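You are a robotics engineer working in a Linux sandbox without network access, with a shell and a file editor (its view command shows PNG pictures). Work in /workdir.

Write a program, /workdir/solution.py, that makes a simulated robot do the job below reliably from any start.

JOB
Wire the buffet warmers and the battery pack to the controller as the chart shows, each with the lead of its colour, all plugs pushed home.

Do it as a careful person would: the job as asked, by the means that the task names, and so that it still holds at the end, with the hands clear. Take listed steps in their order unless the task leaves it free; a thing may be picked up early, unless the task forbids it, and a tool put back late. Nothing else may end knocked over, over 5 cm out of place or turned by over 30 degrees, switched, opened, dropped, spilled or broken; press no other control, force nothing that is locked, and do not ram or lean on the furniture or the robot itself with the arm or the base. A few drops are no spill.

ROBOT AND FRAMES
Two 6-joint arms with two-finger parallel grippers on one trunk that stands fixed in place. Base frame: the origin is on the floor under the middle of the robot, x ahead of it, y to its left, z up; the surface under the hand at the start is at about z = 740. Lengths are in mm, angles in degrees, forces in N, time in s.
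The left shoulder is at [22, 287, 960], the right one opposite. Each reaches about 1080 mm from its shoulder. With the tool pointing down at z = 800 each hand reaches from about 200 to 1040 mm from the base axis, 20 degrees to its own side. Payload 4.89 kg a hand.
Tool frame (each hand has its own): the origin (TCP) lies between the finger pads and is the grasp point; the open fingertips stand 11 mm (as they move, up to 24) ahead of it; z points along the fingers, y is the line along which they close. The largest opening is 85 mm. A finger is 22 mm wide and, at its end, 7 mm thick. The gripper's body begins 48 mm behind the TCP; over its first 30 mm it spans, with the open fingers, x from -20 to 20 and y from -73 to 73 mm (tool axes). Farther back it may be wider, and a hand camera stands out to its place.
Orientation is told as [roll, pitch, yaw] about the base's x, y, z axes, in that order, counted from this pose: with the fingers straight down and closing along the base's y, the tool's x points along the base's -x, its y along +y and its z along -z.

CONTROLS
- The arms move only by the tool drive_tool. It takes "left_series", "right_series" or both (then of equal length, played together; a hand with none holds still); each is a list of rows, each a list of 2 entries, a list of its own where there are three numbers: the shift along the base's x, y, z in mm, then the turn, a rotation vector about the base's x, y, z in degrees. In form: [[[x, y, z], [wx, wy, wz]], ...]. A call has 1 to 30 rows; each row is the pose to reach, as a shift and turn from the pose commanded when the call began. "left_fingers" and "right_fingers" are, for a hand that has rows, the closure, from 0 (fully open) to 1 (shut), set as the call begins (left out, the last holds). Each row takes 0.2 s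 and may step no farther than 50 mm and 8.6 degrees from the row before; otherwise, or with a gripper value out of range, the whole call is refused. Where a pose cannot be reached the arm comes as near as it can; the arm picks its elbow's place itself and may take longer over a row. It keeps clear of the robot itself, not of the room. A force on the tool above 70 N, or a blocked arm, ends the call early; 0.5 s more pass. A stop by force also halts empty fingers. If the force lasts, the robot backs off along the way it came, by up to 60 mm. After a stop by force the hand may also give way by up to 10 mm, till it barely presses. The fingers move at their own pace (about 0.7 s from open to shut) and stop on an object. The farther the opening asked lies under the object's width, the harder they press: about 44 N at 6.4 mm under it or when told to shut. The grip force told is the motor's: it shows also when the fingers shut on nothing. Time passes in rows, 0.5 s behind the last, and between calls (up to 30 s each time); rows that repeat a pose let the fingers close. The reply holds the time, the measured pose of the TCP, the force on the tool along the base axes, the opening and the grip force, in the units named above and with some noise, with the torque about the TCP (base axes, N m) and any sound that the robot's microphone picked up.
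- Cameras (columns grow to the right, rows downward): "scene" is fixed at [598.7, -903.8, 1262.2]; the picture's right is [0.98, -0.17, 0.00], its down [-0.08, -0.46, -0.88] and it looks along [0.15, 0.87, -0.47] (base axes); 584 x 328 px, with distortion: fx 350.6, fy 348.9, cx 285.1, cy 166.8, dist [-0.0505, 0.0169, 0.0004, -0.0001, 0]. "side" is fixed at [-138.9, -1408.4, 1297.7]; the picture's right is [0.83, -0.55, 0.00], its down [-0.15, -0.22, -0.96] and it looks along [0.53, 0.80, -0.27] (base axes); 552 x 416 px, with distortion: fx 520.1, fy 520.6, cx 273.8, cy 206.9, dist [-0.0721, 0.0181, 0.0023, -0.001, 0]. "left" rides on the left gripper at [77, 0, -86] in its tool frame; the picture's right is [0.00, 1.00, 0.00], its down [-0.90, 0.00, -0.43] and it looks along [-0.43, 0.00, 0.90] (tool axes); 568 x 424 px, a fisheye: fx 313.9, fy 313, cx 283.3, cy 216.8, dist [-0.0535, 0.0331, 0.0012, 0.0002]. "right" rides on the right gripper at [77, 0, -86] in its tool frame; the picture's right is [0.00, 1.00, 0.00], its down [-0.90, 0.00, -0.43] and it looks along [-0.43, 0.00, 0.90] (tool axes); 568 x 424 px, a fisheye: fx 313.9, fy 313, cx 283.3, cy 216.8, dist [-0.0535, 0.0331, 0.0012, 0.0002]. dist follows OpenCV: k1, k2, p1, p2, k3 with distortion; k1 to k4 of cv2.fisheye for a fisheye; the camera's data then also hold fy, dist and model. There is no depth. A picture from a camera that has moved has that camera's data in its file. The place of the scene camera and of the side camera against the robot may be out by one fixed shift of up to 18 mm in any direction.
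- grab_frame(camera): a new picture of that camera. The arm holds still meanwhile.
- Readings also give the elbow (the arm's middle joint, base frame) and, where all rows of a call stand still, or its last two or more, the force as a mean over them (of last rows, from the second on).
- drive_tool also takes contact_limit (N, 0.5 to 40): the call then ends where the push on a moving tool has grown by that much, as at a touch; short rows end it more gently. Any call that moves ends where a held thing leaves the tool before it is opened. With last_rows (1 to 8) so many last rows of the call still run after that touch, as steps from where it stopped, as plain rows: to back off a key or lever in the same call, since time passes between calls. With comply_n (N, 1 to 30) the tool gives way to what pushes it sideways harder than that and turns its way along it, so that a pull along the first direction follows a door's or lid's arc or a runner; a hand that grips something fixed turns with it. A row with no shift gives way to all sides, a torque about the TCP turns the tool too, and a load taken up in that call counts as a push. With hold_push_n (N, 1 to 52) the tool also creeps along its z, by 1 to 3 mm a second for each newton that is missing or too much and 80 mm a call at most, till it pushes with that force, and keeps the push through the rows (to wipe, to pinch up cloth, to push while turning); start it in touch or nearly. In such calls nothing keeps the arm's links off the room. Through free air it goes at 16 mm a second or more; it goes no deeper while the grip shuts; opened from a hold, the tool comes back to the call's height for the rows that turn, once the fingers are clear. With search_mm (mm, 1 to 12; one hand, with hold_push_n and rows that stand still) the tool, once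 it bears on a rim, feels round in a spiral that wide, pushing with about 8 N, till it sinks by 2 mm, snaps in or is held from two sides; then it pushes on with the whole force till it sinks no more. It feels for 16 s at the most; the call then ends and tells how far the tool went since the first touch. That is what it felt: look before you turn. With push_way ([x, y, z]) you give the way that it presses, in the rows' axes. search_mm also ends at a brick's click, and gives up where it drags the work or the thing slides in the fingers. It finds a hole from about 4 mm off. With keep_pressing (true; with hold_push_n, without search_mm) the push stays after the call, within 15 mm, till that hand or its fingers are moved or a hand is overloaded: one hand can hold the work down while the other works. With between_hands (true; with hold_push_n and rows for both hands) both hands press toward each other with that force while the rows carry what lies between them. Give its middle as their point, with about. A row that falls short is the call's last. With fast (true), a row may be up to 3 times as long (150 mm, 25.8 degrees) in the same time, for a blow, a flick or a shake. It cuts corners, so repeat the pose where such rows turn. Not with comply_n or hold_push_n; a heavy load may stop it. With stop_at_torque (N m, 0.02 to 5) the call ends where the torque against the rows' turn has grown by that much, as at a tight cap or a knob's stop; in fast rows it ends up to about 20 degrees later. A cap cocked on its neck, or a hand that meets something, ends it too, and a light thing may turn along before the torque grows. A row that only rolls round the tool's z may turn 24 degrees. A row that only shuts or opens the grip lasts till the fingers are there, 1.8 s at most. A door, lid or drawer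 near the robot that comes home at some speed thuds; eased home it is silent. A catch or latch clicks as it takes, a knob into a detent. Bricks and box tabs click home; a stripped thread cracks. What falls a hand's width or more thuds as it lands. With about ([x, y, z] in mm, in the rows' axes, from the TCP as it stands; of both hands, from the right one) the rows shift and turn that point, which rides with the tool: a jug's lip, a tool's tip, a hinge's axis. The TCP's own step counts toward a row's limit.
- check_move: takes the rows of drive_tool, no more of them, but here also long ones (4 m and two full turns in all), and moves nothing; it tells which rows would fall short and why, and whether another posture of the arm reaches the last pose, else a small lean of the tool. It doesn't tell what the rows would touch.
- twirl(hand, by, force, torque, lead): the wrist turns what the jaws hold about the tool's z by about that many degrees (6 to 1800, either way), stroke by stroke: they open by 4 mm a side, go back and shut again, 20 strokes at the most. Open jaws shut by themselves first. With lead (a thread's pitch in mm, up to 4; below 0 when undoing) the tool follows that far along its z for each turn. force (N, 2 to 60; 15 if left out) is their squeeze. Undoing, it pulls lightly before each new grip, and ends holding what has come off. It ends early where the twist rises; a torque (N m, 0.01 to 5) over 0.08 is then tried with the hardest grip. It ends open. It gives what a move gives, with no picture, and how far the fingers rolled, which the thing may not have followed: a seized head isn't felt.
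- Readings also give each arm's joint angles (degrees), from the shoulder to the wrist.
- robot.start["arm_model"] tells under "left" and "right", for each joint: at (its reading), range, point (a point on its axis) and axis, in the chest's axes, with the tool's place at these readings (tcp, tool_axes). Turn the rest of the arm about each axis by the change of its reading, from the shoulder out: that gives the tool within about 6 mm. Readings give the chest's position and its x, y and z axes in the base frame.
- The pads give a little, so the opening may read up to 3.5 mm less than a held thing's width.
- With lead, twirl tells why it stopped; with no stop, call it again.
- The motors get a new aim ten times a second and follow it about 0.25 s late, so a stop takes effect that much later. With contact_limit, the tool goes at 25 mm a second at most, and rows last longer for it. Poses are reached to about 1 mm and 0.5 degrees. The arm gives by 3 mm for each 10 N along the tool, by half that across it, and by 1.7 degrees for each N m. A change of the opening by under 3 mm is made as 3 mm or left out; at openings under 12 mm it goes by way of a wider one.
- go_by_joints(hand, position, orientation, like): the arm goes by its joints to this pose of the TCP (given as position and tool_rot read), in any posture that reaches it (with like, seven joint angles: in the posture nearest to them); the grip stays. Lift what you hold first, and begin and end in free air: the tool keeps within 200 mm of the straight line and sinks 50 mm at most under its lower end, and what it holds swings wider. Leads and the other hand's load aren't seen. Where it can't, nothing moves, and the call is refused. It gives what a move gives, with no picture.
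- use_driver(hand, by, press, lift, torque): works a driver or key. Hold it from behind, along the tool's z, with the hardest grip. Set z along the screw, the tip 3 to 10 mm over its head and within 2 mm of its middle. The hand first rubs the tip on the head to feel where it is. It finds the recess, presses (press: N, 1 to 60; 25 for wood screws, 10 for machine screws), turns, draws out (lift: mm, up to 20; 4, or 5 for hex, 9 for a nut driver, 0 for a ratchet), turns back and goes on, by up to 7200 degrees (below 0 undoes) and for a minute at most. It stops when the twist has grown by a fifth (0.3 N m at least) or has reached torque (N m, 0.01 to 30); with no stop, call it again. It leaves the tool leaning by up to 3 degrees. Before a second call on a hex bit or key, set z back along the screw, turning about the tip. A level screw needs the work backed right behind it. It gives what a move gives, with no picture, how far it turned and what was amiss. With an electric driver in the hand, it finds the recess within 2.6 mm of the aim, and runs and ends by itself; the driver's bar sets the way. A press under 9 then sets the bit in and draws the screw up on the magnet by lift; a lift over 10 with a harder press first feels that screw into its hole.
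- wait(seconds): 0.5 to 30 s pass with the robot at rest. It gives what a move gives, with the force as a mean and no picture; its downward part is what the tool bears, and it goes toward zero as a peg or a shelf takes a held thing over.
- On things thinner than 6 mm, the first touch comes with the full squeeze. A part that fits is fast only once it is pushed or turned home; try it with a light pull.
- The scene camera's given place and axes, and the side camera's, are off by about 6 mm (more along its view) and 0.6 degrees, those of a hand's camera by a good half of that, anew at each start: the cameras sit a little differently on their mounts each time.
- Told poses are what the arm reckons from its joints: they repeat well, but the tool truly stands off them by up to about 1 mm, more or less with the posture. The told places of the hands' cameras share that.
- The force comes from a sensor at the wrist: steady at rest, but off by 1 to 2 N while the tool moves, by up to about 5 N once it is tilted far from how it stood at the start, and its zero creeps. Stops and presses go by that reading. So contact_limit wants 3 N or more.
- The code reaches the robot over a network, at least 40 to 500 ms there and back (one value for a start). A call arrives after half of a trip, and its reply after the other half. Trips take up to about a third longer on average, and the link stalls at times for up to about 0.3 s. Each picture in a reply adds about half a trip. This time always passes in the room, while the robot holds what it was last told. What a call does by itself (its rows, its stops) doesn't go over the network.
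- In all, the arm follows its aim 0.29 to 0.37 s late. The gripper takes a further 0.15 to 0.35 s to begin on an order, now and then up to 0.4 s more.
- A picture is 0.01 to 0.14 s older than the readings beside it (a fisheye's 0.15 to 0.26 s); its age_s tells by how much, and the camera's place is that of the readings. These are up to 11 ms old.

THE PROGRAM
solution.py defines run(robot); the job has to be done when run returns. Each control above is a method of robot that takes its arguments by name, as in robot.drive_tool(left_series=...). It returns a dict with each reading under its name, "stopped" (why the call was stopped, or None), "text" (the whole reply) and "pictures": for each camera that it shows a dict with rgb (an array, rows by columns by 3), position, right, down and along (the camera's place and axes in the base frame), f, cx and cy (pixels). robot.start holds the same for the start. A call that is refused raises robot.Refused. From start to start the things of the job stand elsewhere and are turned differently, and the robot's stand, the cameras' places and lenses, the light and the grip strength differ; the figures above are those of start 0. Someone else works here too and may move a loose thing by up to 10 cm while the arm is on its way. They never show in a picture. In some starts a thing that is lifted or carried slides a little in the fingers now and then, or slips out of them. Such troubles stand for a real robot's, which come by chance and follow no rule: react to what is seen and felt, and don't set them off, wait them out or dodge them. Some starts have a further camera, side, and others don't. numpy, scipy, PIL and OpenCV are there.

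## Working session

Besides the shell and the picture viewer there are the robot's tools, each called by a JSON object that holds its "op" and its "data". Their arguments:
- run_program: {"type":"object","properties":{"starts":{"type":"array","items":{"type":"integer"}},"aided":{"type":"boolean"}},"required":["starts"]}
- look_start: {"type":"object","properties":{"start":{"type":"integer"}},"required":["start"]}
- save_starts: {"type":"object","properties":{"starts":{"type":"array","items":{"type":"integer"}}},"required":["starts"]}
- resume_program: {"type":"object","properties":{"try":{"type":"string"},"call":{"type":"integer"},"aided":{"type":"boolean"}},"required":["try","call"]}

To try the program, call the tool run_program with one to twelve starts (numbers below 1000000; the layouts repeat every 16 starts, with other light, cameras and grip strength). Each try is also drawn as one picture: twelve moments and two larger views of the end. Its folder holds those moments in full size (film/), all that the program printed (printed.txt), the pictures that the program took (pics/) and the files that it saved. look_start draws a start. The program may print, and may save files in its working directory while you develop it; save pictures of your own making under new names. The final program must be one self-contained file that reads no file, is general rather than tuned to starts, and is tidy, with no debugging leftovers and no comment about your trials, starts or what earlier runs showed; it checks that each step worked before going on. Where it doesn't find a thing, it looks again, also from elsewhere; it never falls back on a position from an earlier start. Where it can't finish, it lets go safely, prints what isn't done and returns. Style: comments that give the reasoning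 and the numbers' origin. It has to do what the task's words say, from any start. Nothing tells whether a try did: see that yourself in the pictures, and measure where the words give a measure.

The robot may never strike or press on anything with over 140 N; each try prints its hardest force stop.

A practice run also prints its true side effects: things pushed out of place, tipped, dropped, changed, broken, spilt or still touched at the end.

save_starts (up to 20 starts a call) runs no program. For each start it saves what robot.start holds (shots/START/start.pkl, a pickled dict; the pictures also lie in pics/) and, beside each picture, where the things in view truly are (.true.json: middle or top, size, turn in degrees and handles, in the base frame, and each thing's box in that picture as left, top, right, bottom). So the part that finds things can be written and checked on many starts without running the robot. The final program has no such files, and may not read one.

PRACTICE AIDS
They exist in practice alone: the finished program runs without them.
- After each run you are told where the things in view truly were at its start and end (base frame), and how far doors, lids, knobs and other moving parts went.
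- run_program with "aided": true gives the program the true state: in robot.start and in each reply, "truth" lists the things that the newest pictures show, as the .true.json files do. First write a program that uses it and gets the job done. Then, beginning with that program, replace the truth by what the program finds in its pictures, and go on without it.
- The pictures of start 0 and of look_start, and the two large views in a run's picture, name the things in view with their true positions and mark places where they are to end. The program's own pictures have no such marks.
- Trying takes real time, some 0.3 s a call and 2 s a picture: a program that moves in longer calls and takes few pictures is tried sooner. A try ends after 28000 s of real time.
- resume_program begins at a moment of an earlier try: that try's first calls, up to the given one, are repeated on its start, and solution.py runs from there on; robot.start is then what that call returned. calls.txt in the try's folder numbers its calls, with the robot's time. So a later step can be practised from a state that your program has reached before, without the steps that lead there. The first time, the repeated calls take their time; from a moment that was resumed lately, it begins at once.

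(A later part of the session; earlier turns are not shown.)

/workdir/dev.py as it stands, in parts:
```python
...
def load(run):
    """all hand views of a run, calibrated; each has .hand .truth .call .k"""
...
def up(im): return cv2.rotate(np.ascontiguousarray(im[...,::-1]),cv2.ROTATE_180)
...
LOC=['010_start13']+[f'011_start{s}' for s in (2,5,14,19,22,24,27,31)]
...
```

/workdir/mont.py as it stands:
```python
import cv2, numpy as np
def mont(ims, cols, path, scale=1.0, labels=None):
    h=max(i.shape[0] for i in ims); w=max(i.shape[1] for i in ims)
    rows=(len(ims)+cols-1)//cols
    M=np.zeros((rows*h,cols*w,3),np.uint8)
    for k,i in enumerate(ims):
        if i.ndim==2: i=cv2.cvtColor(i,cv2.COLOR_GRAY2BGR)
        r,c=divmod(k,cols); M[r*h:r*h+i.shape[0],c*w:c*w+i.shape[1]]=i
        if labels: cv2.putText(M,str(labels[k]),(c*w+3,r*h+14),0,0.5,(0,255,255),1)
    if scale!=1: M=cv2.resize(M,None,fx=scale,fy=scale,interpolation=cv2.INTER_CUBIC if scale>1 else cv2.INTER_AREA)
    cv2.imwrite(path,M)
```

```bash
cd /workdir && cat p/40_leads.py p/60_grasp.py
```

```text
# ---------------------------------------------------------------- leads and plugs
# A plug is a square body with a pin ahead and a sleeve behind, where the cable leaves.
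# Sizes in mm from the middle of the body, measured in close pictures and by the jaws.

PLUG_HALF_LENGTH, PLUG_HALF_WIDTH = 15.0, 7.0
PIN_TIP, SLEEVE_END = 26.0, 27.0
CABLE_RADIUS = 2.5
EDGE_RADIUS = 3.0
SLEEVE = np.array([(-16.0, 4.6), (-19.0, 4.1), (-22.0, 3.6), (-25.0, 3.0)])      # rows of x and radius
PIN = np.array([(17.0, 2.75), (20.0, 2.75), (24.0, 2.75)])
PLUG_CORE = corners((-1, 1), (-1, 1), (-1, 1)) * (np.array([PLUG_HALF_LENGTH, PLUG_HALF_WIDTH, PLUG_HALF_WIDTH]) - EDGE_RADIUS)


class Plug:
    def __init__(self, colour, centre, heading, pitch=0.0, roll=0.0):
        self.colour, self.centre = colour, np.array(centre, float)
        self.heading, self.pitch, self.roll = wrapped(heading), pitch, roll

    def at(self, points):
        """From the plug's own frame (x toward the pin) to the base frame."""
        return np.asarray(points, float) @ frame(self.heading, self.pitch, self.roll).T + self.centre

    def local(self, points):
        return (points - self.centre) @ frame(self.heading, self.pitch)

    def distance(self, points, behind=PLUG_HALF_LENGTH, ahead=PLUG_HALF_LENGTH):
        """From the plug's axis."""
        local = self.local(points)
        return np.linalg.norm(local - np.clip(local, (-behind, 0, 0), (ahead, 0, 0)), axis=-1)


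class Sight:
    """A picture sorted by the leads' colours."""

    def __init__(self, view, boxes, table):
        self.view, self.boxes, self.maps = view, boxes, {}
        self.plug_pixels = 20.0 * view.focal[0] / max(view.place[2] - table, 120.0)
        self.labels = colour_labels(view.rgb, self.plug_pixels)
        self.gleam = (view.rgb[..., 0] > 240) & (view.rgb[..., 2] > 130)
        self.hand = swell(view.hand_mask(), 2)
        self.labels[self.hand] = NOTHING
        # White can't be told from the white warmers or the white print on the other boxes.
        self.on_boxes = view.outline([box.block(2.5) for box in boxes])
        self.labels[self.on_boxes & (self.labels == COLOURS.index("white"))] = NOTHING

    def unseen(self, colour):
        return self.hand | self.on_boxes if colour == "white" else self.hand

    def others(self, colour):
        """The other leads. Small patches are left out: they are pins and gleams."""
        if ("others", colour) not in self.maps:
            patches, _ = ndimage.label(~np.isin(self.labels, (NOTHING, COLOURS.index(colour))), np.ones((3, 3)))
            self.maps["others", colour] = (patches > 0) & (np.bincount(patches.ravel()) > 0.25 * self.plug_pixels ** 2)[patches]
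        return self.maps["others", colour]

    def inset(self, colour):
        """How many pixels inside a patch of that colour each pixel lies; negative outside."""
        if colour not in self.maps:
            own = self.labels == COLOURS.index(colour)
            # A crossing cable or a gleam must not cut a plug in two.
            bridged = cv2.morphologyEx(np.uint8(own), cv2.MORPH_CLOSE, cv2.getStructuringElement(cv2.MORPH_ELLIPSE, (15, 15)))
            own |= (bridged > 0) & swell(self.others(colour), 2)
            own |= swell(own, 3) & self.gleam & (colour != "white")
            gaps, _ = ndimage.label(~own)
            own |= (np.bincount(gaps.ravel()) < 60)[gaps]
            inside, outside = (cv2.distanceTransform(np.uint8(m), cv2.DIST_L2, cv2.DIST_MASK_PRECISE) for m in (own, ~own))
            self.maps[colour] = cv2.GaussianBlur(np.where(own, inside - 0.5, 0.5 - outside), (0, 0), 0.6)
        return self.maps[colour]

    def thickness(self, colour, points):
        """The inset in mm at these points; NaN where this picture can't tell."""
        pixels = self.view.project(points)
        inset = read_pixels(self.inset(colour), pixels, np.nan) / self.view.scale(points)
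        inset[read_pixels(self.unseen(colour).view(np.uint8), pixels) > 0] = np.nan
        doubtful = (read_pixels(self.on_boxes.view(np.uint8), pixels) > 0) & (inset < 0)
        covered = np.any([box.hides(self.view.place, points[doubtful]) for box in self.boxes], 0)
        inset[doubtful] = np.where(covered, np.nan, inset[doubtful])
        return inset

    def outline(self, plug):
        """Points of the body and the sleeve (in the plug's frame) that should lie on the colour's edge."""
        view, eye = self.view, (self.view.place - plug.centre) @ frame(plug.heading, plug.pitch, plug.roll)
        core = PLUG_CORE[cv2.convexHull(np.float32(view.project(plug.at(PLUG_CORE))), returnPoints=False)[:, 0]]
        sides = np.roll(core, -1, 0) - core
        outward = unit(np.cross(sides, eye - core))
        outward *= np.sign((outward * core).sum(1))[:, None]
        body = [core + EDGE_RADIUS * unit(outward * share + np.roll(outward, 1, 0) * (1 - share)) for share in (0, 0.5, 1)]
        body = np.vstack(body + [core + EDGE_RADIUS * outward + share * sides for share in (0.2, 0.4, 0.6, 0.8)])
        pixels = view.project(plug.at(body))
        ends = np.vstack([SLEEVE, PIN])
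        apart = np.linalg.norm(pixels[:, None] - view.project(plug.at(ends[:, :1] * (1, 0, 0))), axis=2)
        body = body[np.all(apart > (ends[:, 1] + 1.2) * view.scale(plug.centre), 1)]
        sleeve = np.vstack([SLEEVE[1:, :1] * (1, 0, 0) + side * SLEEVE[1:, 1:] * unit(np.cross(eye, (1, 0, 0))) for side in (1, -1)])
        hull = cv2.convexHull(np.float32(pixels))
        sleeve = sleeve[[cv2.pointPolygonTest(hull, tuple(p), True) < -2 for p in view.project(plug.at(sleeve))]]
        points = np.vstack([body, sleeve])
        return points[view.sample(swell(self.unseen(plug.colour), 1).view(np.uint8), plug.at(points), 1.0) == 0]

    def misses(self, plug, outline, widening):
        """By how many mm the colour reaches beyond the outline."""
        return (self.view.sample(self.inset(plug.colour), plug.at(outline)) - widening) / self.view.scale(plug.centre)


def links(cloud, within):
    """Graph of the distances between neighbouring points."""
    tree = cKDTree(cloud[:, :3])
    return tree.sparse_distance_matrix(tree, within, output_type="coo_matrix")


def tempered(misses, gate):
    """Misses far beyond the gate count for little more than those at it (Cauchy's loss)."""
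    return np.sign(misses) * gate * np.sqrt(np.log1p((misses / gate) ** 2))


def descend(faults, state, steps, rounds=4):
    """Damped Gauss-Newton, with differences wide enough to span a picture's grain."""
    now = faults(state)
    for _ in range(rounds):
        slopes = np.array([faults(state + step) - faults(state - step) for step in np.diag(steps)]).T / 2
        change = -np.linalg.solve(slopes.T @ slopes + 0.01 * np.eye(len(state)), slopes.T @ now) * steps
        trials = [(trial, faults(trial)) for trial in (state + change, state + change / 3)]
        state, now = min([(state, now)] + trials, key=lambda trial: trial[1] @ trial[1])
    return state, now


class Survey:
    """What several pictures, taken while nothing moved, tell about the leads.

    A point lies in a lead if it falls on that colour in each picture that shows it.
    The least of its insets is the radius of the ball that fits there: 2.5 mm in a
    cable, 7 mm in a plug.
    """

    def __init__(self, sights, table):
        self.sights, self.table = sights, table
        self.clouds, self.found = {}, {}

    def thickness(self, colour, points):
        insets = np.sort([sight.thickness(colour, points) for sight in self.sights], 0)
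        seen = np.isfinite(insets).sum(0)
        # One picture in five may be wrong. Two agree by chance too often to be believed in mid-air.
        least = np.take_along_axis(insets, (seen // 5)[None], 0)[0]
        return np.where(seen >= np.where(points[..., 2] < self.table + 16, 2, 3), least, np.nan)

    def cloud(self, colour):
        """Points along the middle of that lead, as rows of x, y, z and radius."""
        if colour not in self.clouds:
            heights, found = np.arange(CABLE_RADIUS, 125.0, 2.0), [np.zeros((0, 4))]
            for sight in self.sights:
                inset = sight.inset(colour)
                ridge = np.argwhere((inset > 0) & (inset > cv2.dilate(inset, np.ones((3, 3))) - 0.3))[:, ::-1]
                ridge = ridge[np.unique(ridge // 4, axis=0, return_index=True)[1]].astype(float)
                if len(ridge):
                    points = sight.view.on_level(ridge[:, None], self.table + heights[:, None])
                    radii = np.nan_to_num(self.thickness(colour, points), nan=-9.0)
                    best = np.arange(len(ridge)), np.argmax(radii - 0.6 * np.tanh(heights / 30), 1)   # in doubt, low
                    found.append(np.c_[points[best], radii[best]][radii[best] > 0.3])
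            found = np.vstack(found)
            found = found[np.argsort(-found[:, 3])]
            found = found[found[:, 0] < max(box.front[0] for box in self.sights[0].boxes) + BOX_DEPTH - 15]
            found = found[np.sort(np.unique(found[:, :3] // 3, axis=0, return_index=True)[1])]
            pieces = connected_components(links(found, 8.0))[1]
            self.clouds[colour] = found[np.bincount(pieces)[pieces] > 11]      # crumbs are pins and tinted shadows
        return self.clouds[colour]

    def plugs(self, colour):
        if colour not in self.found:
            cloud, fits = self.cloud(colour), []
            seeds = cloud[cloud[:, 3] > 5.0, :3]
            for _ in range(6):
                if not len(seeds):
                    break
                plug, agreement = self.fit(self.guess(colour, seeds[0]))
                if agreement > 0.6 and all(other.distance(plug.centre) > 10 for _, other in fits):
                    fits.append((agreement, plug))
                    seeds = seeds[np.r_[True, plug.distance(seeds[1:], SLEEVE_END) > 9]]
                seeds = seeds[np.linalg.norm(seeds - seeds[0], axis=1) > 10]
            for agreement, plug in fits: plug.agreement = agreement  # note
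            self.found[colour] = [plug for _, plug in sorted(fits, key=lambda f: -f[0])[:2]]
        return self.found[colour]

    def clutter(self):
        return np.vstack([self.cloud(colour) for colour in COLOURS])

    def guess(self, colour, seed):
        """The best of many poses round the seed: probes in the plug want colour, those round it none."""
        inner = np.array([(x, 0, 0, r) for x, r in ((12, 3), (9, 5.5), (5, 6), (0, 6), (-5, 6), (-9, 6), (-13, 4),
                                                    (-19, 2.5), (-23, 2), (-27, 1), (-31, 0.5), (-35, 0))])
        outer = np.array([(x, side * y, 0, r) for side in (1, -1)
                          for x, y, r in ((30, 0, -2), (19, 7, -1), (11, 11, -1), (0, 11, -1), (-11, 11, -1), (-21, 8, -1))])
        low = seed - 54.0
        field = self.thickness(colour, low + 3.0 * np.moveaxis(np.indices((37, 37, 37)), 0, -1))
        centres = seed + corners(np.arange(-12, 13, 2), np.arange(-12, 13, 2), (-4, -2, 0, 2, 4))
        centres = np.vstack([seed, centres[self.thickness(colour, centres) > 5.0]])
        turns = corners(np.arange(0, 360, 12), (0, -20, 20, -45, -70))
        probes = np.array([np.vstack([inner, outer])[:, :3] @ frame(*turn).T for turn in turns])
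        cells = (centres[:, None, None] + probes - low) / 3.0
        radii = ndimage.map_coordinates(field, np.moveaxis(cells, -1, 0), order=1, cval=np.nan)
        faults = np.concatenate([inner[:, 3] - radii[..., :len(inner)], radii[..., len(inner):] - outer[:, 3]], -1)
        sunk = self.table + PLUG_HALF_WIDTH + 12 * abs(np.sin(np.radians(turns[:, 1]))) - centres[:, 2:]
        cost = np.nan_to_num(np.clip(faults, 0, 3), nan=1.0).sum(-1) + abs(turns[:, 1]) / 20 + np.clip(sunk - 1, 0, None)
        centre, turn = np.unravel_index(np.argmin(cost), cost.shape)
        return Plug(colour, centres[centre], *turns[turn])

    def fit(self, plug):
        """Lay the plug's outline on the colour's edge. Returns the plug and the share that agrees."""
        state = np.r_[plug.centre, plug.heading, plug.pitch, plug.roll, 0.0]
        for gate in (4.0, 2.0, 1.0, 0.7):
            outlines = [(sight, sight.outline(plug)) for sight in self.sights]
            outlines = [(sight, points) for sight, points in outlines if len(points) > 10]
            if len(outlines) < 2:
                return plug, 0.0

            def faults(values):
                *centre, heading, pitch, roll, widening = values
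                trial = Plug(plug.colour, centre, heading, pitch, roll)
                misses = np.concatenate([sight.misses(trial, points, widening) for sight, points in outlines])
                # Plugs never lie in the table and mostly flat on it; blur widens them by under a pixel.
                gap = trial.at(PLUG_CORE)[:, 2].min() - EDGE_RADIUS - self.table
                return np.r_[tempered(misses, gate), 3 * min(gap + 1, 0), tempered(gap, 1.0) / 2, pitch / 6, roll / 20, widening]

            state, left = descend(faults, state, (0.3, 0.3, 0.3, 1.0, 1.0, 2.0, 0.3))
            plug = Plug(plug.colour, state[:3], *state[3:6])
        self.last = left[:-5], state[6]  # note
        return plug, np.mean(abs(left[:-5]) < tempered(1.0, gate)) * (abs(state[6]) < 2.5)


def held_plug(view, expected):
    """The plug between the jaws, and how well it shows (0 to 1).

    The jaws fix all but its pitch and its place along and across the fingers. The
    camera, behind and above, sees the pitch as the body's length, and the place but
    for the depth; a slide is taken to have gone downward.
    """
    left, scale = view.tool[:, 1], view.scale(expected.centre)
    upward = unit(np.cross(expected.centre - view.place, left))
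    steps = np.arange(-34.0, 26.0, 0.25), np.arange(-6.0, 6.1, 0.25)
    window = expected.centre + steps[0][:, None, None] * upward + steps[1][:, None] * left
    if expected.colour == "white":      # lighter than the table, and than the dark boxes that it goes to
        seen = view.sample(np.float32(view.rgb.min(2)), window)
        lit = np.median(seen[abs(steps[0]) < 6][:, abs(steps[1]) < 3])
        dark = np.percentile(seen, 15)
        seen = np.clip((seen - dark) / max(lit - dark, 20.0) * 2 - 0.5, 0, 1)
    else:
        seen = view.sample(np.float32(colour_labels(view.rgb, 20 * scale) == COLOURS.index(expected.colour)), window)
    ball = unit(corners((-1, 0, 1), (-1, 0, 1), (-1, 0, 1)))
    parts = [(PLUG_CORE[:, None] + EDGE_RADIUS * ball).reshape(-1, 3)]
    parts += [np.vstack([(x, 0, 0) + r * ball for x, r in stations])
              for stations in (SLEEVE, ((-SLEEVE_END, CABLE_RADIUS), (-50.0, CABLE_RADIUS)))]
    along = np.cross(left, upward)

    def unlike(plug):
        drawn = np.zeros(seen.shape, np.uint8)
        for part in parts:
            rays = plug.at(part) - view.place
            flat = view.place - expected.centre + rays * (((expected.centre - view.place) @ along) / (rays @ along))[:, None]
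            cells = np.c_[flat @ left - steps[1][0], flat @ upward - steps[0][0]] / 0.25
            cv2.fillConvexPoly(drawn, cv2.convexHull(np.int32(np.round(cells))), 1)
        return abs(drawn - seen).sum() / drawn.sum()

    best = np.zeros(2)
    for grid in (corners(np.arange(-10, 8.1, 1.5), np.arange(-36, 37, 6)), corners(np.arange(-1.2, 1.3, 0.3), np.arange(-5, 5.1, 1))):
        trials = [Plug(expected.colour, expected.centre + rise * UP, expected.heading, expected.pitch + pitch) for rise, pitch in best + grid]
        faults = np.array([unlike(trial) for trial in trials])
        k = np.argmin(faults + abs(best + grid)[:, 1] / 600)
        best = best + grid[k]
    held_plug.seen = seen  # note
    return trials[k], 1.0 - faults[k]


# ---------------------------------------------------------------- choosing a grip

# `lean` is the hand's tilt once the held thing lies level. From 10 degrees on the links
# clear the top edge of a box; a greater lean reaches farther but lowers the camera.
PLUGGING_LEANS = (15.0, 10.0, 20.0, 26.0)
Grip = namedtuple("Grip", "cost hand pose opening lean plug on_cable")


def hand_shape(opening):
    """Points on the outside of the fingers, their links, the palm and the camera (tool frame)."""
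    gap = opening / 2
    profile = np.array([(FINGER_HALF_WIDTH, gap + FINGER_THICKNESS, FINGER_TIP), (FINGER_HALF_WIDTH, gap + 15, 0),
                        (19, gap + 33, -26), (20, 66, -66), (38, 66, -80)])
    profile = np.linspace(profile[:-1], profile[1:], 4).reshape(-1, 1, 3)
    camera = CAMERA_PLACE + corners((-30, -10, 10, 25), (-22, 0, 22), (18,))
    return np.vstack([(profile * corners((-1, 0, 1), (-1, -0.5, 0, 0.5, 1), (1,))).reshape(-1, 3), camera])


def grip_pose(point, heading, tilt, floor):
    """The fingers' middle line runs through the point, their lowest corner is at `floor`."""
    lean = np.radians(tilt)
    beyond = (point[2] - floor - FINGER_HALF_WIDTH * abs(np.sin(lean))) / np.cos(lean)
    return pose_for(point, heading, tilt, (0.0, 0.0, FINGER_TIP - beyond))


def fouling(pose, opening, clutter):
    """How deep (mm) other leads reach under or between the fingers on their way down; negative if clear."""
    local = (clutter[:, :3] - pose[:3]) @ tool_axes(pose)
    depths = clutter[:, 3] + np.min([FINGER_HALF_WIDTH - abs(local[:, 0]),
                                     opening / 2 + FINGER_THICKNESS - abs(local[:, 1]), FINGER_TIP - local[:, 2]], 0)
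    return np.sort(np.r_[depths, -5.0, -5.0])[-2]       # a single point may be a stray


def clutter_round(survey, piece, behind, ahead, radius):
    """The leads near a piece of lead, without that piece."""
    clutter = survey.clutter()
    clutter = clutter[(piece.distance(clutter[:, :3], behind, ahead) > radius) & (piece.distance(clutter[:, :3]) < 70)]
    return np.c_[clutter[:, :3], np.maximum(clutter[:, 3], CABLE_RADIUS)]


def plug_grips(survey, plug):
    """Ways to take a plug by its body. The costs rank them: 0 is the plain grip, 10 a doubtful one."""
    clutter = clutter_round(survey, plug, SLEEVE_END + 8, PIN_TIP, 8.5)
    facings = [(0, lean, rank * 0.3) for rank, lean in enumerate(PLUGGING_LEANS)]
    facings += [(turn, lean, 0.5 + abs(lean) / 30) for turn in (0, 180) for lean in (0.0, -14.0, 14.0, -28.0, 32.0)]
    alongs = ((-1.0, 0.0), (-6.0, 1.0), (2.0, 1.0), (-11.0, 4.0))
    jaws = ((26.0, 0.0, 0.0), (20.0, 0.0, 1.0), (22.0, 4.5, 2.5))      # the last stays above a cable beside the plug
    for (turn, lean, a), (along, b), (opening, rise, c) in itertools.product(facings, alongs, jaws):
        point, tilt = plug.at((along, 0, 0)), lean + (-plug.pitch if turn else plug.pitch)
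        if abs(tilt) < 40:
            pose = grip_pose(point, plug.heading + turn, tilt, max(survey.table + 1.8, point[2] - 8.0) + rise)
            cost = a + b + c + 1.5 * max(fouling(pose, opening, clutter) + 1.0, 0.0)
            yield Grip(cost, None, pose, opening, lean, plug, False)


def cable_grips(survey, colour, end):
    """Ways to take the cable, the nearer along it to the point `end` the better."""
    cloud = survey.cloud(colour)
    runs = dijkstra(links(cloud, 18.0), indices=np.argmin(np.linalg.norm(cloud[:, :3] - end, axis=1)))
    for k in np.unique(cloud[:, :3] // 12, axis=0, return_index=True)[1]:
        near = cloud[np.linalg.norm(cloud[:, :3] - cloud[k, :3], axis=1) < 16]
        if runs[k] > 220 or len(near) < 7 or near[:, 3].max() > 4.5:
            continue
        middle = near[:, :3].mean(0)
        along = np.linalg.svd(near[:, :3] - middle)[2][0]
        along *= np.sign(along @ (end - middle))
        piece = Plug(colour, middle, heading_of(along), np.degrees(np.arcsin(along[2])))
        clutter = clutter_round(survey, piece, 40.0, 40.0, 7.0)
        for turn, tilt in itertools.product((0, 180), (0.0, -15.0, 15.0)):
            pose = grip_pose(middle, piece.heading + turn, tilt, max(survey.table + 0.8, middle[2] - 11.0))
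            cost = 3 + runs[k] / 40 + abs(tilt) / 8 + abs(piece.pitch) / 20 + 1.5 * max(fouling(pose, 18.0, clutter) + 1.0, 0.0)
            yield Grip(cost, None, pose, 18.0, tilt, Plug(colour, end, piece.heading), True)
```

```bash
cd /workdir && cat p/70_job.py p/dev_footer.py dev.py show.py e/head.py; ls e runs
```

```text
# ---------------------------------------------------------------- the job

TABLE = 740.0               # as the task tells; the sockets' height then refines it
TRAVEL_HEIGHT = 150.0       # of the TCP over the table: a held plug passes 25 mm over the tallest box
SEATED = 16.0               # from a box's front to the middle of a plug that is home

# First looks, for the left hand (the right one mirrors them): over the table, with the
# large turns that the calibration of the camera's mount needs.
FIRST_LOOKS = ((690, 340, 930, 0, 35), (690, 140, 930, 0, 35), (760, 190, 930, -70, 10), (780, 150, 1000, 0, 0),
               (640, 300, 1000, 0, 0), (760, 260, 930, 70, 10), (700, 440, 930, 0, 30), (700, 200, 1060, -15, 50))
REST = (480, 520, 1000, 0, 0)


def mirrored(pose, hand):
    return np.array(pose, float) * (1, SIDE[hand], 1, SIDE[hand], 1)


class Socket:
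    def __init__(self, name, colour, box, offset=0.0):
        self.name, self.colour, self.box, self.offset, self.filled = name, colour, box, offset, False

    def point(self, before=0.0):
        return self.box.socket(self.offset) - before * way(self.box.heading)

    def put(self, point, heading):
        """The socket was found here: its box has moved with it."""
        self.box.heading = heading
        self.box.front[:2] += (point - self.point())[:2]


class Wiring:
    def __init__(self, robot):
        self.rig, self.table = Rig(robot), TABLE
        self.boxes, self.sockets = [], []
        self.last_seen = {}             # where each colour's free plugs lay
        self.near_edge = 0.0            # the table is known to reach this close
        self.setbacks, self.failed = Counter(), []

    # ------------------------------------------------------------ getting about

    def travel(self, hand, goal, **options):
        """Up, across and down, with the other hand out of the way."""
        rig, level = self.rig, self.table + TRAVEL_HEIGHT
        other = HANDS[1 - HANDS.index(hand)]
        if np.linalg.norm(rig.place(other) - mirrored(REST, other)[:3]) > 20:
            self.rise(other)
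            rig.move(other, mirrored(REST, other), settle=0)
        self.rise(hand, options.get("step", 30.0))
        if goal[2] > level - 5:
            return rig.move(hand, goal, **options)
        above = shifted(goal, UP * (level - goal[2]))
        return rig.move(hand, above, **{**options, "settle": 0}) and rig.move(hand, goal, **{**options, "step": 20.0})

    def rise(self, hand, step=30.0):
        pose = self.rig.pose(hand)
        if pose[2] < self.table + TRAVEL_HEIGHT - 8:
            self.rig.move(hand, shifted(pose, UP * (self.table + TRAVEL_HEIGHT - pose[2])), step=step, settle=0)

    def reaches(self, hand, pose):
        arm = self.rig.arms[hand]
        return min(arm.spare(pose), arm.spare(shifted(pose, UP * 120))) > 0

    def room(self, pose, opening):
        """The hand's distance from the boxes and from the plugs that stick out of them."""
        points = hand_shape(opening) @ tool_axes(pose).T + pose[:3]
        gaps = [box.distance(points).min() for box in self.boxes]
        points[:, 2] = np.maximum(points[:, 2], self.table + SOCKET_HEIGHT)     # it comes down past them
        return min(gaps + [Plug(s.colour, s.point(SEATED), s.box.heading).distance(points).min() - PLUG_HALF_WIDTH
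                           for s in self.sockets if s.filled])

    def open_sockets(self, colour):
        return [socket for socket in self.sockets if socket.colour == colour and not socket.filled]

    def serves(self, hand, socket, lean):
        """Whether the hand can push a plug home there, also if the box gives way a little."""
        return self.reaches(hand, pose_for(socket.point(), socket.box.heading, lean, (0, 0, FINGER_TIP - 2)))

    # ------------------------------------------------------------ looking

    def survey(self, views):
        return Survey([Sight(view, self.boxes, self.table) for view in views], self.table)

    def look_at(self, point, turn=0.0):
        """Three pictures of a place, from the corners of a triangle over it."""
        hand = min(HANDS, key=lambda h: np.linalg.norm(point - self.rig.arms[h].base)
                   + 0.15 * np.linalg.norm(point - self.rig.place(h)))
        arm, views = self.rig.arms[hand], []
        heading, height = heading_of(point - arm.base) / 2 + turn, TRAVEL_HEIGHT - CAMERA_PLACE[2]
        for back, aside in ((175.0, 0.0), (50.0, 85.0), (50.0, -85.0)):
            for farther in np.arange(back, back + 300, 10):
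                eye = np.r_[point[:2], self.table + height] - farther * way(heading) + aside * way(heading + 90)
                tilt = max(0.0, np.degrees(np.arctan2(farther, height)) - 16.0)
                pose = pose_for(eye, heading, tilt, CAMERA_PLACE)
                if arm.spare(pose) > 0:
                    break
            self.travel(hand, pose, opening=FULL_OPENING)
            views.append(self.rig.look(hand))
        return views

    def free_plugs(self, survey, colour):
        seats = [s.point(SEATED) for s in self.sockets if s.colour == colour and s.filled]
        return [plug for plug in survey.plugs(colour) if all(np.linalg.norm(plug.centre - seat) > 22 for seat in seats)]

    def stations(self):
        """Places in front of the row of boxes that together show the whole table."""
        return [self.boxes[k].front - (110, 0, 0) for k in range(len(self.boxes))]

    def find_lead(self, colour):
        """A fresh survey that shows a free plug of the lead, and those plugs."""
        places = self.last_seen[colour]
        start = places[0] if places else self.open_sockets(colour)[0].point()
        for place in places + sorted(self.stations(), key=lambda p: np.linalg.norm(p - start)):
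            survey = self.survey(self.look_at(place))
            plugs = self.free_plugs(survey, colour)
            if plugs and min(np.linalg.norm((plug.centre - place)[:2]) for plug in plugs) > 90:
                survey = self.survey(self.look_at(plugs[0].centre))
                plugs = self.free_plugs(survey, colour)
            note('find', colour, place, *[np.r_[p.centre, p.heading, p.pitch, p.roll, p.agreement * 100] for p in plugs])
            if plugs:
                self.last_seen[colour] = [plug.centre for plug in plugs]
                return survey, plugs
        return None, []

    def take_stock(self):
        rig, views = self.rig, {hand: [] for hand in HANDS}
        for pose in FIRST_LOOKS:
            rig.move_both({hand: mirrored(pose, hand) for hand in HANDS})
            for hand in HANDS:
                views[hand].append(rig.look(hand))
        for hand in HANDS:
            rig.mounts[hand], error = find_mount(views[hand])
            note('mount', hand, rig.mounts[hand], error)
            for view in views[hand]:
                view.correct(rig.mounts[hand])
        overhead = [views[hand][k] for hand in HANDS for k in range(2, 7)]
        views = views["left"] + views["right"]
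        self.boxes = find_boxes(views, self.table)
        note('boxes', *[(b.kind, np.round(b.front, 1).tolist(), round(float(b.heading), 1)) for b in self.boxes])
        self.table = float(np.median([box.front[2] for box in self.boxes])) - SOCKET_HEIGHT
        for box in self.boxes:
            box.front[2] = self.table + SOCKET_HEIGHT
        assert len(self.boxes) == 6
        for port, (colour, k) in enumerate((("blue", 1), ("red", 0), ("yellow", 4), ("green", 3), ("white", 5))):
            self.sockets += [Socket(f"port {port + 1}", colour, self.boxes[2], (2 - port) * PORT_PITCH), Socket(f"box {k}", colour, self.boxes[k])]
        survey = self.survey(overhead)
        self.last_seen = {colour: [plug.centre for plug in survey.plugs(colour)] for colour in COLOURS}
        note('seen', {c: np.round(p).tolist() for c, p in self.last_seen.items()})
        self.near_edge = min(point[0] for points in self.last_seen.values() for point in points)

    # ------------------------------------------------------------ planning

    def usable(self, grips):
        """The grips that fit between the boxes, once for each hand that reaches them, cheapest first."""
        found = []
        for grip in grips:
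            room = self.room(grip.pose, grip.opening)
            if room > 3:
                tried = sum(np.linalg.norm(grip.pose[:3] - pose[:3]) < 14 for pose in self.failed)
                cost = grip.cost + 3.0 * tried + max(8.0 - room, 0.0) / 3
                found += [grip._replace(hand=hand, cost=cost) for hand in HANDS if self.reaches(hand, grip.pose)]
        return sorted(found, key=lambda grip: grip.cost)

    def plan(self, survey, plugs):
        """The best grip, with its socket; with None where the plug must first be laid elsewhere."""
        colour, options = plugs[0].colour, []
        sockets = self.open_sockets(colour)
        for plug in plugs:
            # The plug nearer to the boxes goes first, as its neighbour would be dragged toward them.
            late = min(box.distance(plug.centre) for box in self.boxes) / 40
            leftward = sum((plug.centre - other.centre) @ way(plug.heading + 90) for other in plugs)
            for grip in self.usable(plug_grips(survey, plug)):
                options.append((grip.cost + late + 5.0, grip, None))
                for socket in sockets:
                    if grip.lean in PLUGGING_LEANS and self.serves(grip.hand, socket, grip.lean):
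                        # The left plug takes the left socket, so that the cable doesn't cross itself.
                        crossed = leftward * sum(socket.point()[1] - other.point()[1] for other in sockets) < 0
                        across = -SIDE[grip.hand] * (socket.point()[1] + plug.centre[1]) / 2000
                        options.append((grip.cost + late + 2.0 * crossed + across, grip, socket))
            if min((cost for cost, grip, _ in options if grip.plug is plug), default=np.inf) > late + 7:
                options += [(grip.cost + late + 5.0, grip, None) for grip in self.usable(cable_grips(survey, colour, plug.centre))]
        return [option[1:] for option in sorted(options, key=lambda option: option[0])]

    def free_spot(self, survey, grip):
        """The hand's pose that lays the plug where it can be taken properly, or None."""
        plug = grip.plug
        sockets = self.open_sockets(plug.colour)
        tether = [s.point(60.0) for s in self.sockets if s.colour == plug.colour and s.filled]
        clutter = np.vstack([survey.cloud(colour) for colour in COLOURS if colour != plug.colour]
                            + [np.r_[other.centre, 14.0] for other in survey.plugs(plug.colour) if other.distance(plug.centre) > 5])
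        clutter[:, 2] = self.table + PLUG_HALF_WIDTH
        carried = (plug.centre - grip.pose[:3]) @ tool_axes(grip.pose)
        spots = []
        for x, y, heading in corners(np.arange(self.near_edge + 15, self.near_edge + 200, 15),
                                     plug.centre[1] + np.arange(-400, 401, 20), np.arange(-100, 101, 25)):
            spot = Plug(plug.colour, (x, y, self.table + PLUG_HALF_WIDTH), heading)
            shift = np.linalg.norm(spot.centre - plug.centre)
            # The lead is known to span its two sockets, and no more.
            if shift > 40 and all(np.linalg.norm(spot.centre - t) < max(np.linalg.norm(sockets[0].point() - t), 200) for t in tether):
                gap = np.min(spot.distance(clutter[:, :3]) - clutter[:, 3], initial=35.0)
                seen = np.isfinite(survey.thickness(plug.colour, spot.centre[None])[0]) if gap > 25 else True
                spots.append((shift / 100 + abs(wrapped(heading - plug.heading)) / 60 - min(gap, 35 if seen else 22) / 4, spot))
        for _, spot in sorted(spots, key=lambda s: s[0]):
            pose = pose_for(spot.centre + UP, grip.pose[3] + spot.heading - plug.heading, grip.lean, carried)
            if grip.on_cable:
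                pose[2] = self.table + FINGER_TIP + 8.0
            again = grip_pose(spot.centre, spot.heading, PLUGGING_LEANS[2], self.table)
            if (self.reaches(grip.hand, pose) and min(self.room(pose, 30.0), self.room(again, 30.0)) > 25
                    and any(self.rig.arms[hand].spare(again) > 50 and self.serves(hand, socket, PLUGGING_LEANS[-1])
                            for hand in HANDS for socket in sockets)):
                return pose
        return None

    # ------------------------------------------------------------ handling

    def pick(self, survey, grip):
        """Take hold. Returns the plug as it lay when the jaws closed, or None."""
        rig, hand, pose, plug = self.rig, grip.hand, grip.pose, grip.plug
        self.travel(hand, shifted(pose, UP * 45), opening=grip.opening)
        if not grip.on_cable:
            sight = Sight(rig.look(hand), self.boxes, self.table)
            outline = sight.outline(plug)
            if len(outline) > 10 and np.median(abs(sight.misses(plug, outline, 0.0))) > 3:
                note('moved?', np.median(abs(sight.misses(plug, outline, 0.0))))
                return None
            plug, _ = Survey(survey.sights + [sight], self.table).fit(plug)
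            note('refit', np.r_[plug.centre, plug.heading, plug.pitch, plug.roll])
            if plug.centre[2] < self.table + PLUG_HALF_WIDTH + 2 and abs(plug.pitch) < 4:
                plug = Plug(plug.colour, np.r_[plug.centre[:2], self.table + PLUG_HALF_WIDTH], plug.heading)
            pose = pose + np.r_[(plug.centre - grip.plug.centre)[:2], 0.0, wrapped(plug.heading - grip.plug.heading), 0.0]
        if not rig.move(hand, pose, step=4.0, settle=1, contact_limit=7.0):
            rig.move(hand, shifted(rig.pose(hand), UP * 1.2), settle=1)
        if rig.place(hand)[2] < pose[2] + 7 and rig.grip(hand, 0.0) > 1.0:
            return plug
        self.let_go(hand, grip.opening)
        return None

    def let_go(self, hand, opening=26.0):
        self.rig.grip(hand, opening)
        self.rig.move(hand, shifted(self.rig.pose(hand), -35 * self.rig.axes(hand)[:, 2]), step=12.0, settle=0)
        self.rise(hand)

    def lay_down(self, hand, pose):
        self.travel(hand, shifted(pose, UP * 25), step=20.0, settle=0)
        self.rig.move(hand, pose, step=4.0, settle=1, contact_limit=6.0)
        self.let_go(hand)

    def plug_in(self, hand, plug, socket):
        rig = self.rig
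        lean = rig.pose(hand)[4] - plug.pitch
        carried = (plug.centre - rig.place(hand)) @ rig.axes(hand) * (1, 0, 1)
        note('carried', carried, lean)
        for aside in (32.0, -32.0):
            heading = socket.box.heading
            self.travel(hand, pose_for(socket.point(55.0) + aside * way(heading + 90) + 85 * UP, heading, lean, carried), step=20.0)
            view = rig.look(hand)
            rings = rings_in(view, self.table + SOCKET_HEIGHT, socket.point(), 15.0, heading)
            if rings:
                point = view.on_level(rings[0][1], self.table + SOCKET_HEIGHT)
                note('ring', rings[0][0] * 100, point - socket.point(), heading, face_heading([view], socket.box))
                socket.put(point, heading)
        rig.move(hand, pose_for(socket.point(PIN_TIP + 22) + 25 * UP, heading, lean, carried), step=15.0)
        rig.look(hand)
        rig.move(hand, pose_for(socket.point(PIN_TIP + 5), heading, lean, carried), step=8.0, settle=2)
        rig.nudge(hand, settle=4, hold_push_n=35.0, push_way=way(heading).tolist(), search_mm=5.0)
        home = rig.heard("snap")
        centre = rig.place(hand) + rig.axes(hand) @ carried
        note('PUSHED', socket.name, home, (centre - socket.point(SEATED)) @ frame(heading))
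        rig.nudge(hand, 0.25 * (rig.force(hand) @ way(heading)) * way(heading))
        if home:
            socket.put(rig.place(hand) + rig.axes(hand) @ carried + SEATED * way(heading), heading)
        socket.filled = True
        self.let_go(hand)
        return home

    def advance(self, colour):
        survey, plugs = self.find_lead(colour)
        if not plugs:
            return False
        for grip, socket in self.plan(survey, plugs)[:8]:
            spot = None if socket else self.free_spot(survey, grip)
            if socket or spot is not None:
                break
        else:
            note('no plan')
            return False
        note('PLAN', colour, grip.hand, grip.cost, grip.pose, grip.opening, grip.lean, 'cable' * grip.on_cable, socket.name if socket else spot)
        plug = self.pick(survey, grip)
        if plug is None:
            self.failed.append(grip.pose)
            return False
        self.last_seen[colour] = [other.centre for other in plugs if other.distance(grip.plug.centre) > 5]
        if socket is None:
            self.lay_down(grip.hand, spot)
            self.last_seen[colour].insert(0, spot[:3])
            return False
        return self.plug_in(grip.hand, plug, socket)


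def run(robot):
    job = Wiring(robot)
    job.take_stock()
    order = ("red", "blue", "green", "white", "yellow")
    for _ in range(22):
        todo = [c for c in order if job.open_sockets(c)]
        if not todo:
            break
        colour = min(todo, key=lambda c: job.setbacks[c] // 3)
        if not job.advance(colour):
            job.setbacks[colour] += 1
    for k in (1, 3):
        job.look_at(job.stations()[k])


# ======== development only ========
import pickle as _pickle, time as _time, traceback as _tb
class _Spy:
    def __init__(s, robot):
        s._r=robot; s.start=robot.start; s.Refused=robot.Refused; s.calls=[('start',{},s._strip(robot.start))]; s.npic=0
        s.f=open('log.txt','w')
    def _strip(s,L):
        L=dict(L); L['pictures']={c:{k:v for k,v in p.items() if k!='rgb'} for c,p in (L.get('pictures') or {}).items()}; return L
    def note(s,*a):
        print(f'[c{len(s.calls)-1} p{s.npic}]',*[np.round(x,1).tolist() if isinstance(x,(np.ndarray,np.floating,float)) else x for x in a],file=s.f,flush=True)
    def __getattr__(s,name):
        def call(**kw):
            try: L=getattr(s._r,name)(**kw)
            except s.Refused as e:
                s.note('REFUSED',name,e); raise
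            s.calls.append((name,kw,s._strip(L)))
            if name=='grab_frame': s.npic+=1
            elif name=='drive_tool':
                for h in ('left','right'):
                    if h+'_series' in kw:
                        s.note('  .',h[0],L[h+'_position'],L[h+'_tool_rot'][1:],'F',L[h+'_contact_force'],'w',L[h+'_gripper_width'],'t',L['t'],
                          *[l[:110] for l in L['text'].split('\n') if not l.startswith(('left_','right_','t:','chest','left joints','right joints'))])
            return L
        return call
_run=run
def run(robot):
    global note
    spy=_Spy(robot); note=spy.note; t0=_time.time()
    try: _run(spy)
    except Exception:
        spy.note('CRASH',_tb.format_exc()); raise
    finally:
        spy.note('real',_time.time()-t0,'cpu',_time.process_time())
        _pickle.dump(spy.calls,open('calls.pkl','wb'))
import glob,pickle,cv2,numpy as np,os,sys,time
from mont import mont
np.set_printoptions(suppress=True,precision=1,linewidth=200)
def note(*a): pass
for _f in sorted(glob.glob('/workdir/p/[0-9]*.py')): exec(compile(open(_f).read(),_f,'exec'))
def load(run):
    """all hand views of a run, calibrated; each has .hand .truth .call .k"""
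    d=f'/workdir/runs/{run}'
    calls=pickle.load(open(d+'/calls.pkl','rb'))
    fs=[f for f in sorted(glob.glob(d+'/pics/*.png'),key=lambda f:int(f.split('/')[-1].split('_')[0])) if '/000_' not in f]
    class R: start=calls[0][2]
    rig=Rig(R); V=[]
    for ci,(name,kw,L) in enumerate(calls):
        if name=='grab_frame':
            h=kw['camera']; p=dict(L['pictures'][h]); p['rgb']=cv2.imread(fs[len(V)])[...,::-1]
            if h not in HANDS: V.append(None); continue
            v=rig.view(h,p); v.hand=h; v.truth=L.get('truth'); v.call=ci; v.k=len(V); V.append(v)
        elif 'left_position' in L: rig.reading=L
    cf=f'/workdir/v/mount_{run.split("start")[1]}.pkl'
    if os.path.exists(cf): M=pickle.load(open(cf,'rb'))
    else:
        M={h:find_mount([v for v in V[:14] if v.hand==h]) for h in HANDS}; pickle.dump(M,open(cf,'wb')); print(run,M)
    for v in V:
        if v is not None: v.correct(M[v.hand][0])
    rig.mounts={h:M[h][0] for h in HANDS}
    return V,calls,rig
def up(im): return cv2.rotate(np.ascontiguousarray(im[...,::-1]),cv2.ROTATE_180)
SURV=[f'008_start{s}' for s in (2,5,6,9,13,14,19,28)]
PAL=np.array([(255,0,0),(255,255,0),(0,255,0),(0,80,255),(255,255,255),(90,0,90),(0,0,0)],np.uint8)
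def labim(v,lab): 
    im=(v.rgb*0.35).astype(np.uint8); im[lab>=0]=PAL[lab[lab>=0]]; im[lab==-2]//=2; return im
def true_boxes(start):
    T={}
    for d in glob.glob('/workdir/runs/00[3489]_start*'):
        if int(d.split('start')[1])%16!=start%16: continue
        Ls=[c[2] for c in pickle.load(open(d+'/calls.pkl','rb'))] if os.path.exists(d+'/calls.pkl') else pickle.load(open(d+'/log.pkl','rb'))
        for L in Ls:
            for t in L.get('truth',[]):
                if 'plug' not in t['name'] and 'lead' not in t['name']: T.setdefault(t['name'],(np.array(t['centre'])[:2]-60*way(t['yaw']+90)[:2],t['yaw']+90))
    return T
LOC=['010_start13']+[f'011_start{s}' for s in (2,5,14,19,22,24,27,31)]
def boxes_of(run,V):
    cf=f'/workdir/v/boxes_{run}.pkl'
    if os.path.exists(cf): return [Box(*b) for b in pickle.load(open(cf,'rb'))]
    B=find_boxes([v for v in V if v.opening>60],740); pickle.dump([(b.kind,b.front,b.heading) for b in B],open(cf,'wb')); return B
def draw_plug(im,v,p,S=1,col=(255,0,255)):
    h=cv2.convexHull(np.float32(v.project(p.at(PLUG_BODY))))
    cv2.polylines(im,[np.int32(((h+.5)*S-.5)*16)],True,col,1,cv2.LINE_AA,4)
    a,b=(v.project(p.at([(16,0,0),(26,0,0)]))+.5)*S-.5
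    cv2.line(im,tuple(np.int32(a*16)),tuple(np.int32(b*16)),col,1,cv2.LINE_AA,4)
def crop(v,P,plugs,half=40,out=220,sight=None,col=None):
    c=np.round(v.project(P)).astype(int); r=int(half*v.scale(P)); S=6
    im=cv2.resize(np.ascontiguousarray(v.rgb[...,::-1]),None,fx=S,fy=S,interpolation=cv2.INTER_CUBIC)
    if sight is not None:
        m=cv2.resize(sight.inset(col),None,fx=S,fy=S,interpolation=cv2.INTER_LINEAR)>0
        cv2.drawContours(im,cv2.findContours(np.uint8(m),cv2.RETR_LIST,cv2.CHAIN_APPROX_NONE)[0],-1,(255,255,0),2)
    for p in plugs:
        h=cv2.convexHull(np.float32(v.project(p.at(PLUG_BODY)))); cv2.polylines(im,[np.int32((h+.5)*S-.5)],True,(255,0,255),2)
        a,b=np.int32((v.project(p.at([(16,0,0),(26,0,0)]))+.5)*S-.5); cv2.line(im,tuple(a),tuple(b),(255,0,255),2)
    im=cv2.copyMakeBorder(im,*(r*S+600,)*4,cv2.BORDER_CONSTANT); c=np.clip(c,-90,(650,510))
    return cv2.rotate(cv2.resize(im[c[1]*S+600:(c[1]+2*r)*S+600,c[0]*S+600:(c[0]+2*r)*S+600],(out,out),interpolation=cv2.INTER_AREA),cv2.ROTATE_180)

def _body():
    g=unit(np.random.RandomState(0).randn(150,3)); return (PLUG_CORE[:,None]+EDGE_RADIUS*g).reshape(-1,3)
PLUG_BODY=_body()
import re
def load2(run):
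    """runs of the full program: mounts from the log"""
    d=f'/workdir/runs/{run}'; L=open(d+'/log.txt').read()
    M={h:(np.array(eval(m)),0) for h,m in re.findall(r'mount (\w+) (\[.*?\])',L)}
    cf=f'/workdir/v/mount_{run.split("start")[1]}.pkl'
    if M: pickle.dump(M,open(cf,'wb'))
    return load(run)
import sys,glob,cv2
from mont import mont
run=sys.argv[1]; fs=[f for f in sorted(glob.glob(f'runs/{run}/pics/*.png'),key=lambda f:int(f.split('/')[-1].split('_')[0])) if '/000_' not in f]
idx=eval(sys.argv[2]); sc=float(sys.argv[3]) if len(sys.argv)>3 else 0.75; cols=int(sys.argv[4]) if len(sys.argv)>4 else 4
idx=[i for i in idx if i<len(fs)]; print(len(fs))
ims=[cv2.rotate(cv2.imread(fs[i]),cv2.ROTATE_180) if 'left' in fs[i] or 'right' in fs[i] else cv2.imread(fs[i]) for i in idx]
mont(ims,cols,'v/a.png',sc,idx)

import pickle as _pk
def resume_job(robot, run, mounts, boxes, filled=()):
    st=_pk.load(open(f'/workdir/runs/{run}/calls.pkl','rb'))[0][2]
    for k in st:
        if k not in robot.start: robot.start[k]=st[k]
    J=Wiring(robot); J.rig.mounts={h:np.array(m) for h,m in zip(HANDS,mounts)}
    J.boxes=B=[Box(*b) for b in boxes]
    for port, (colour, k) in enumerate((("blue", 1), ("red", 0), ("yellow", 4), ("green", 3), ("white", 5))):
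        J.sockets += [Socket(f"port {port + 1}", colour, B[2], (2 - port) * PORT_PITCH), Socket(f"box {k}", colour, B[k])]
    for s in J.sockets: s.filled=s.name in filled
    return J
e:
1.py
2.py
head.py
model.py

runs:
002_start14
003_start0
004_start0
004_start13
004_start2
004_start5
005_start0
006_start13
007_start13
008_start13
008_start14
008_start19
008_start2
008_start28
008_start5
008_start6
008_start9
009_start13
010_start13
011_start14
011_start19
011_start2
011_start22
011_start24
011_start27
011_start31
011_start5
012_start0
013_start0
014_start0
```

View /workdir/start0/pics/000_scene.png

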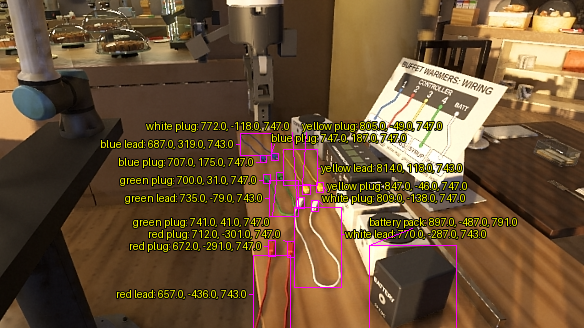

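```bash
cd /workdir && ls runs/012_start0 runs/012_start0/film && python show.py 012_start0 "list(range(16))" 0.7 4
```

```text
runs/012_start0:
calls.pkl
calls.txt
film
film.png
log.txt
pics
printed.txt
solution.py

runs/012_start0/film:
00_0s.png
01_49s.png
02_99s.png
03_147s.png
04_209s.png
05_293s.png
06_458s.png
07_642s.png
08_793s.png
09_929s.png
10_1150s.png
11_1320s.png
358
```

View /workdir/v/a.png

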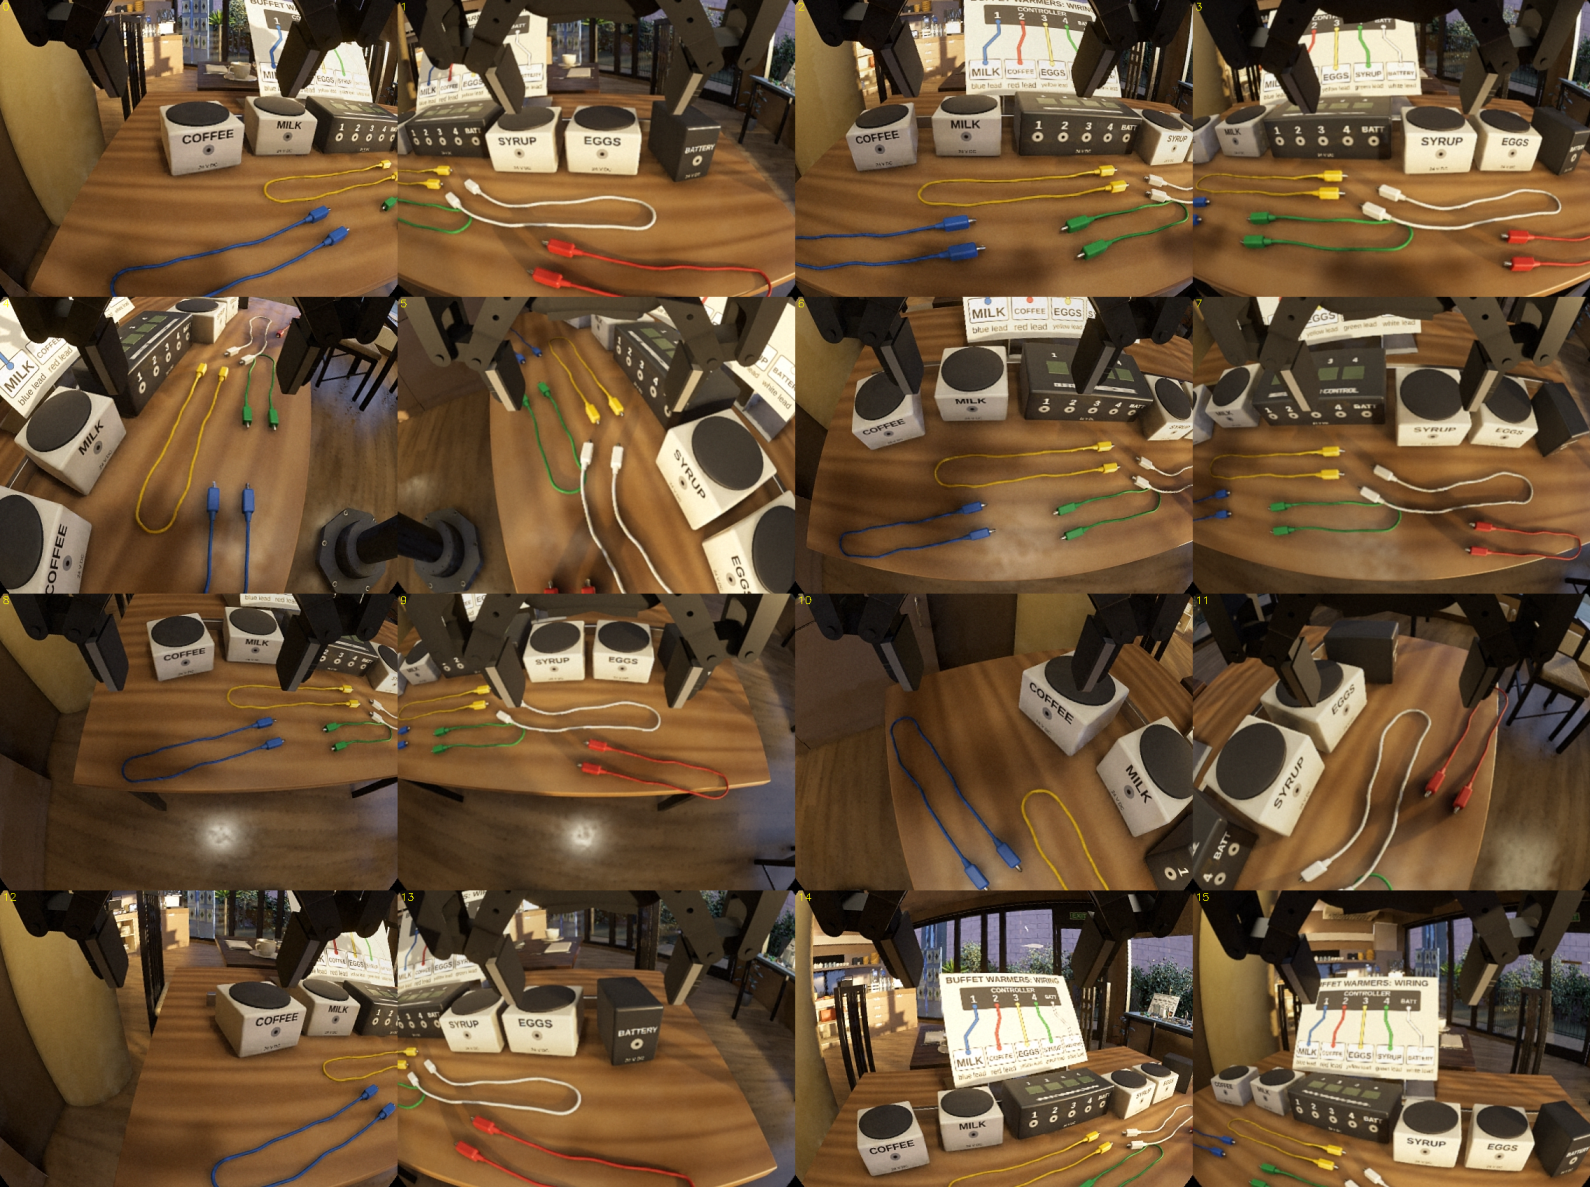

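```bash
cd /workdir && cat > t16.py <<'E'
from dev import *
ims=[]
for run in LOC[:6]:
    V,calls,rig=load(run)
    ims+=[up(V[14].rgb),up(V[15].rgb)]
mont(ims,3,'v/a.png',0.95)
E
python t16.py
```

```text
(no output)
```

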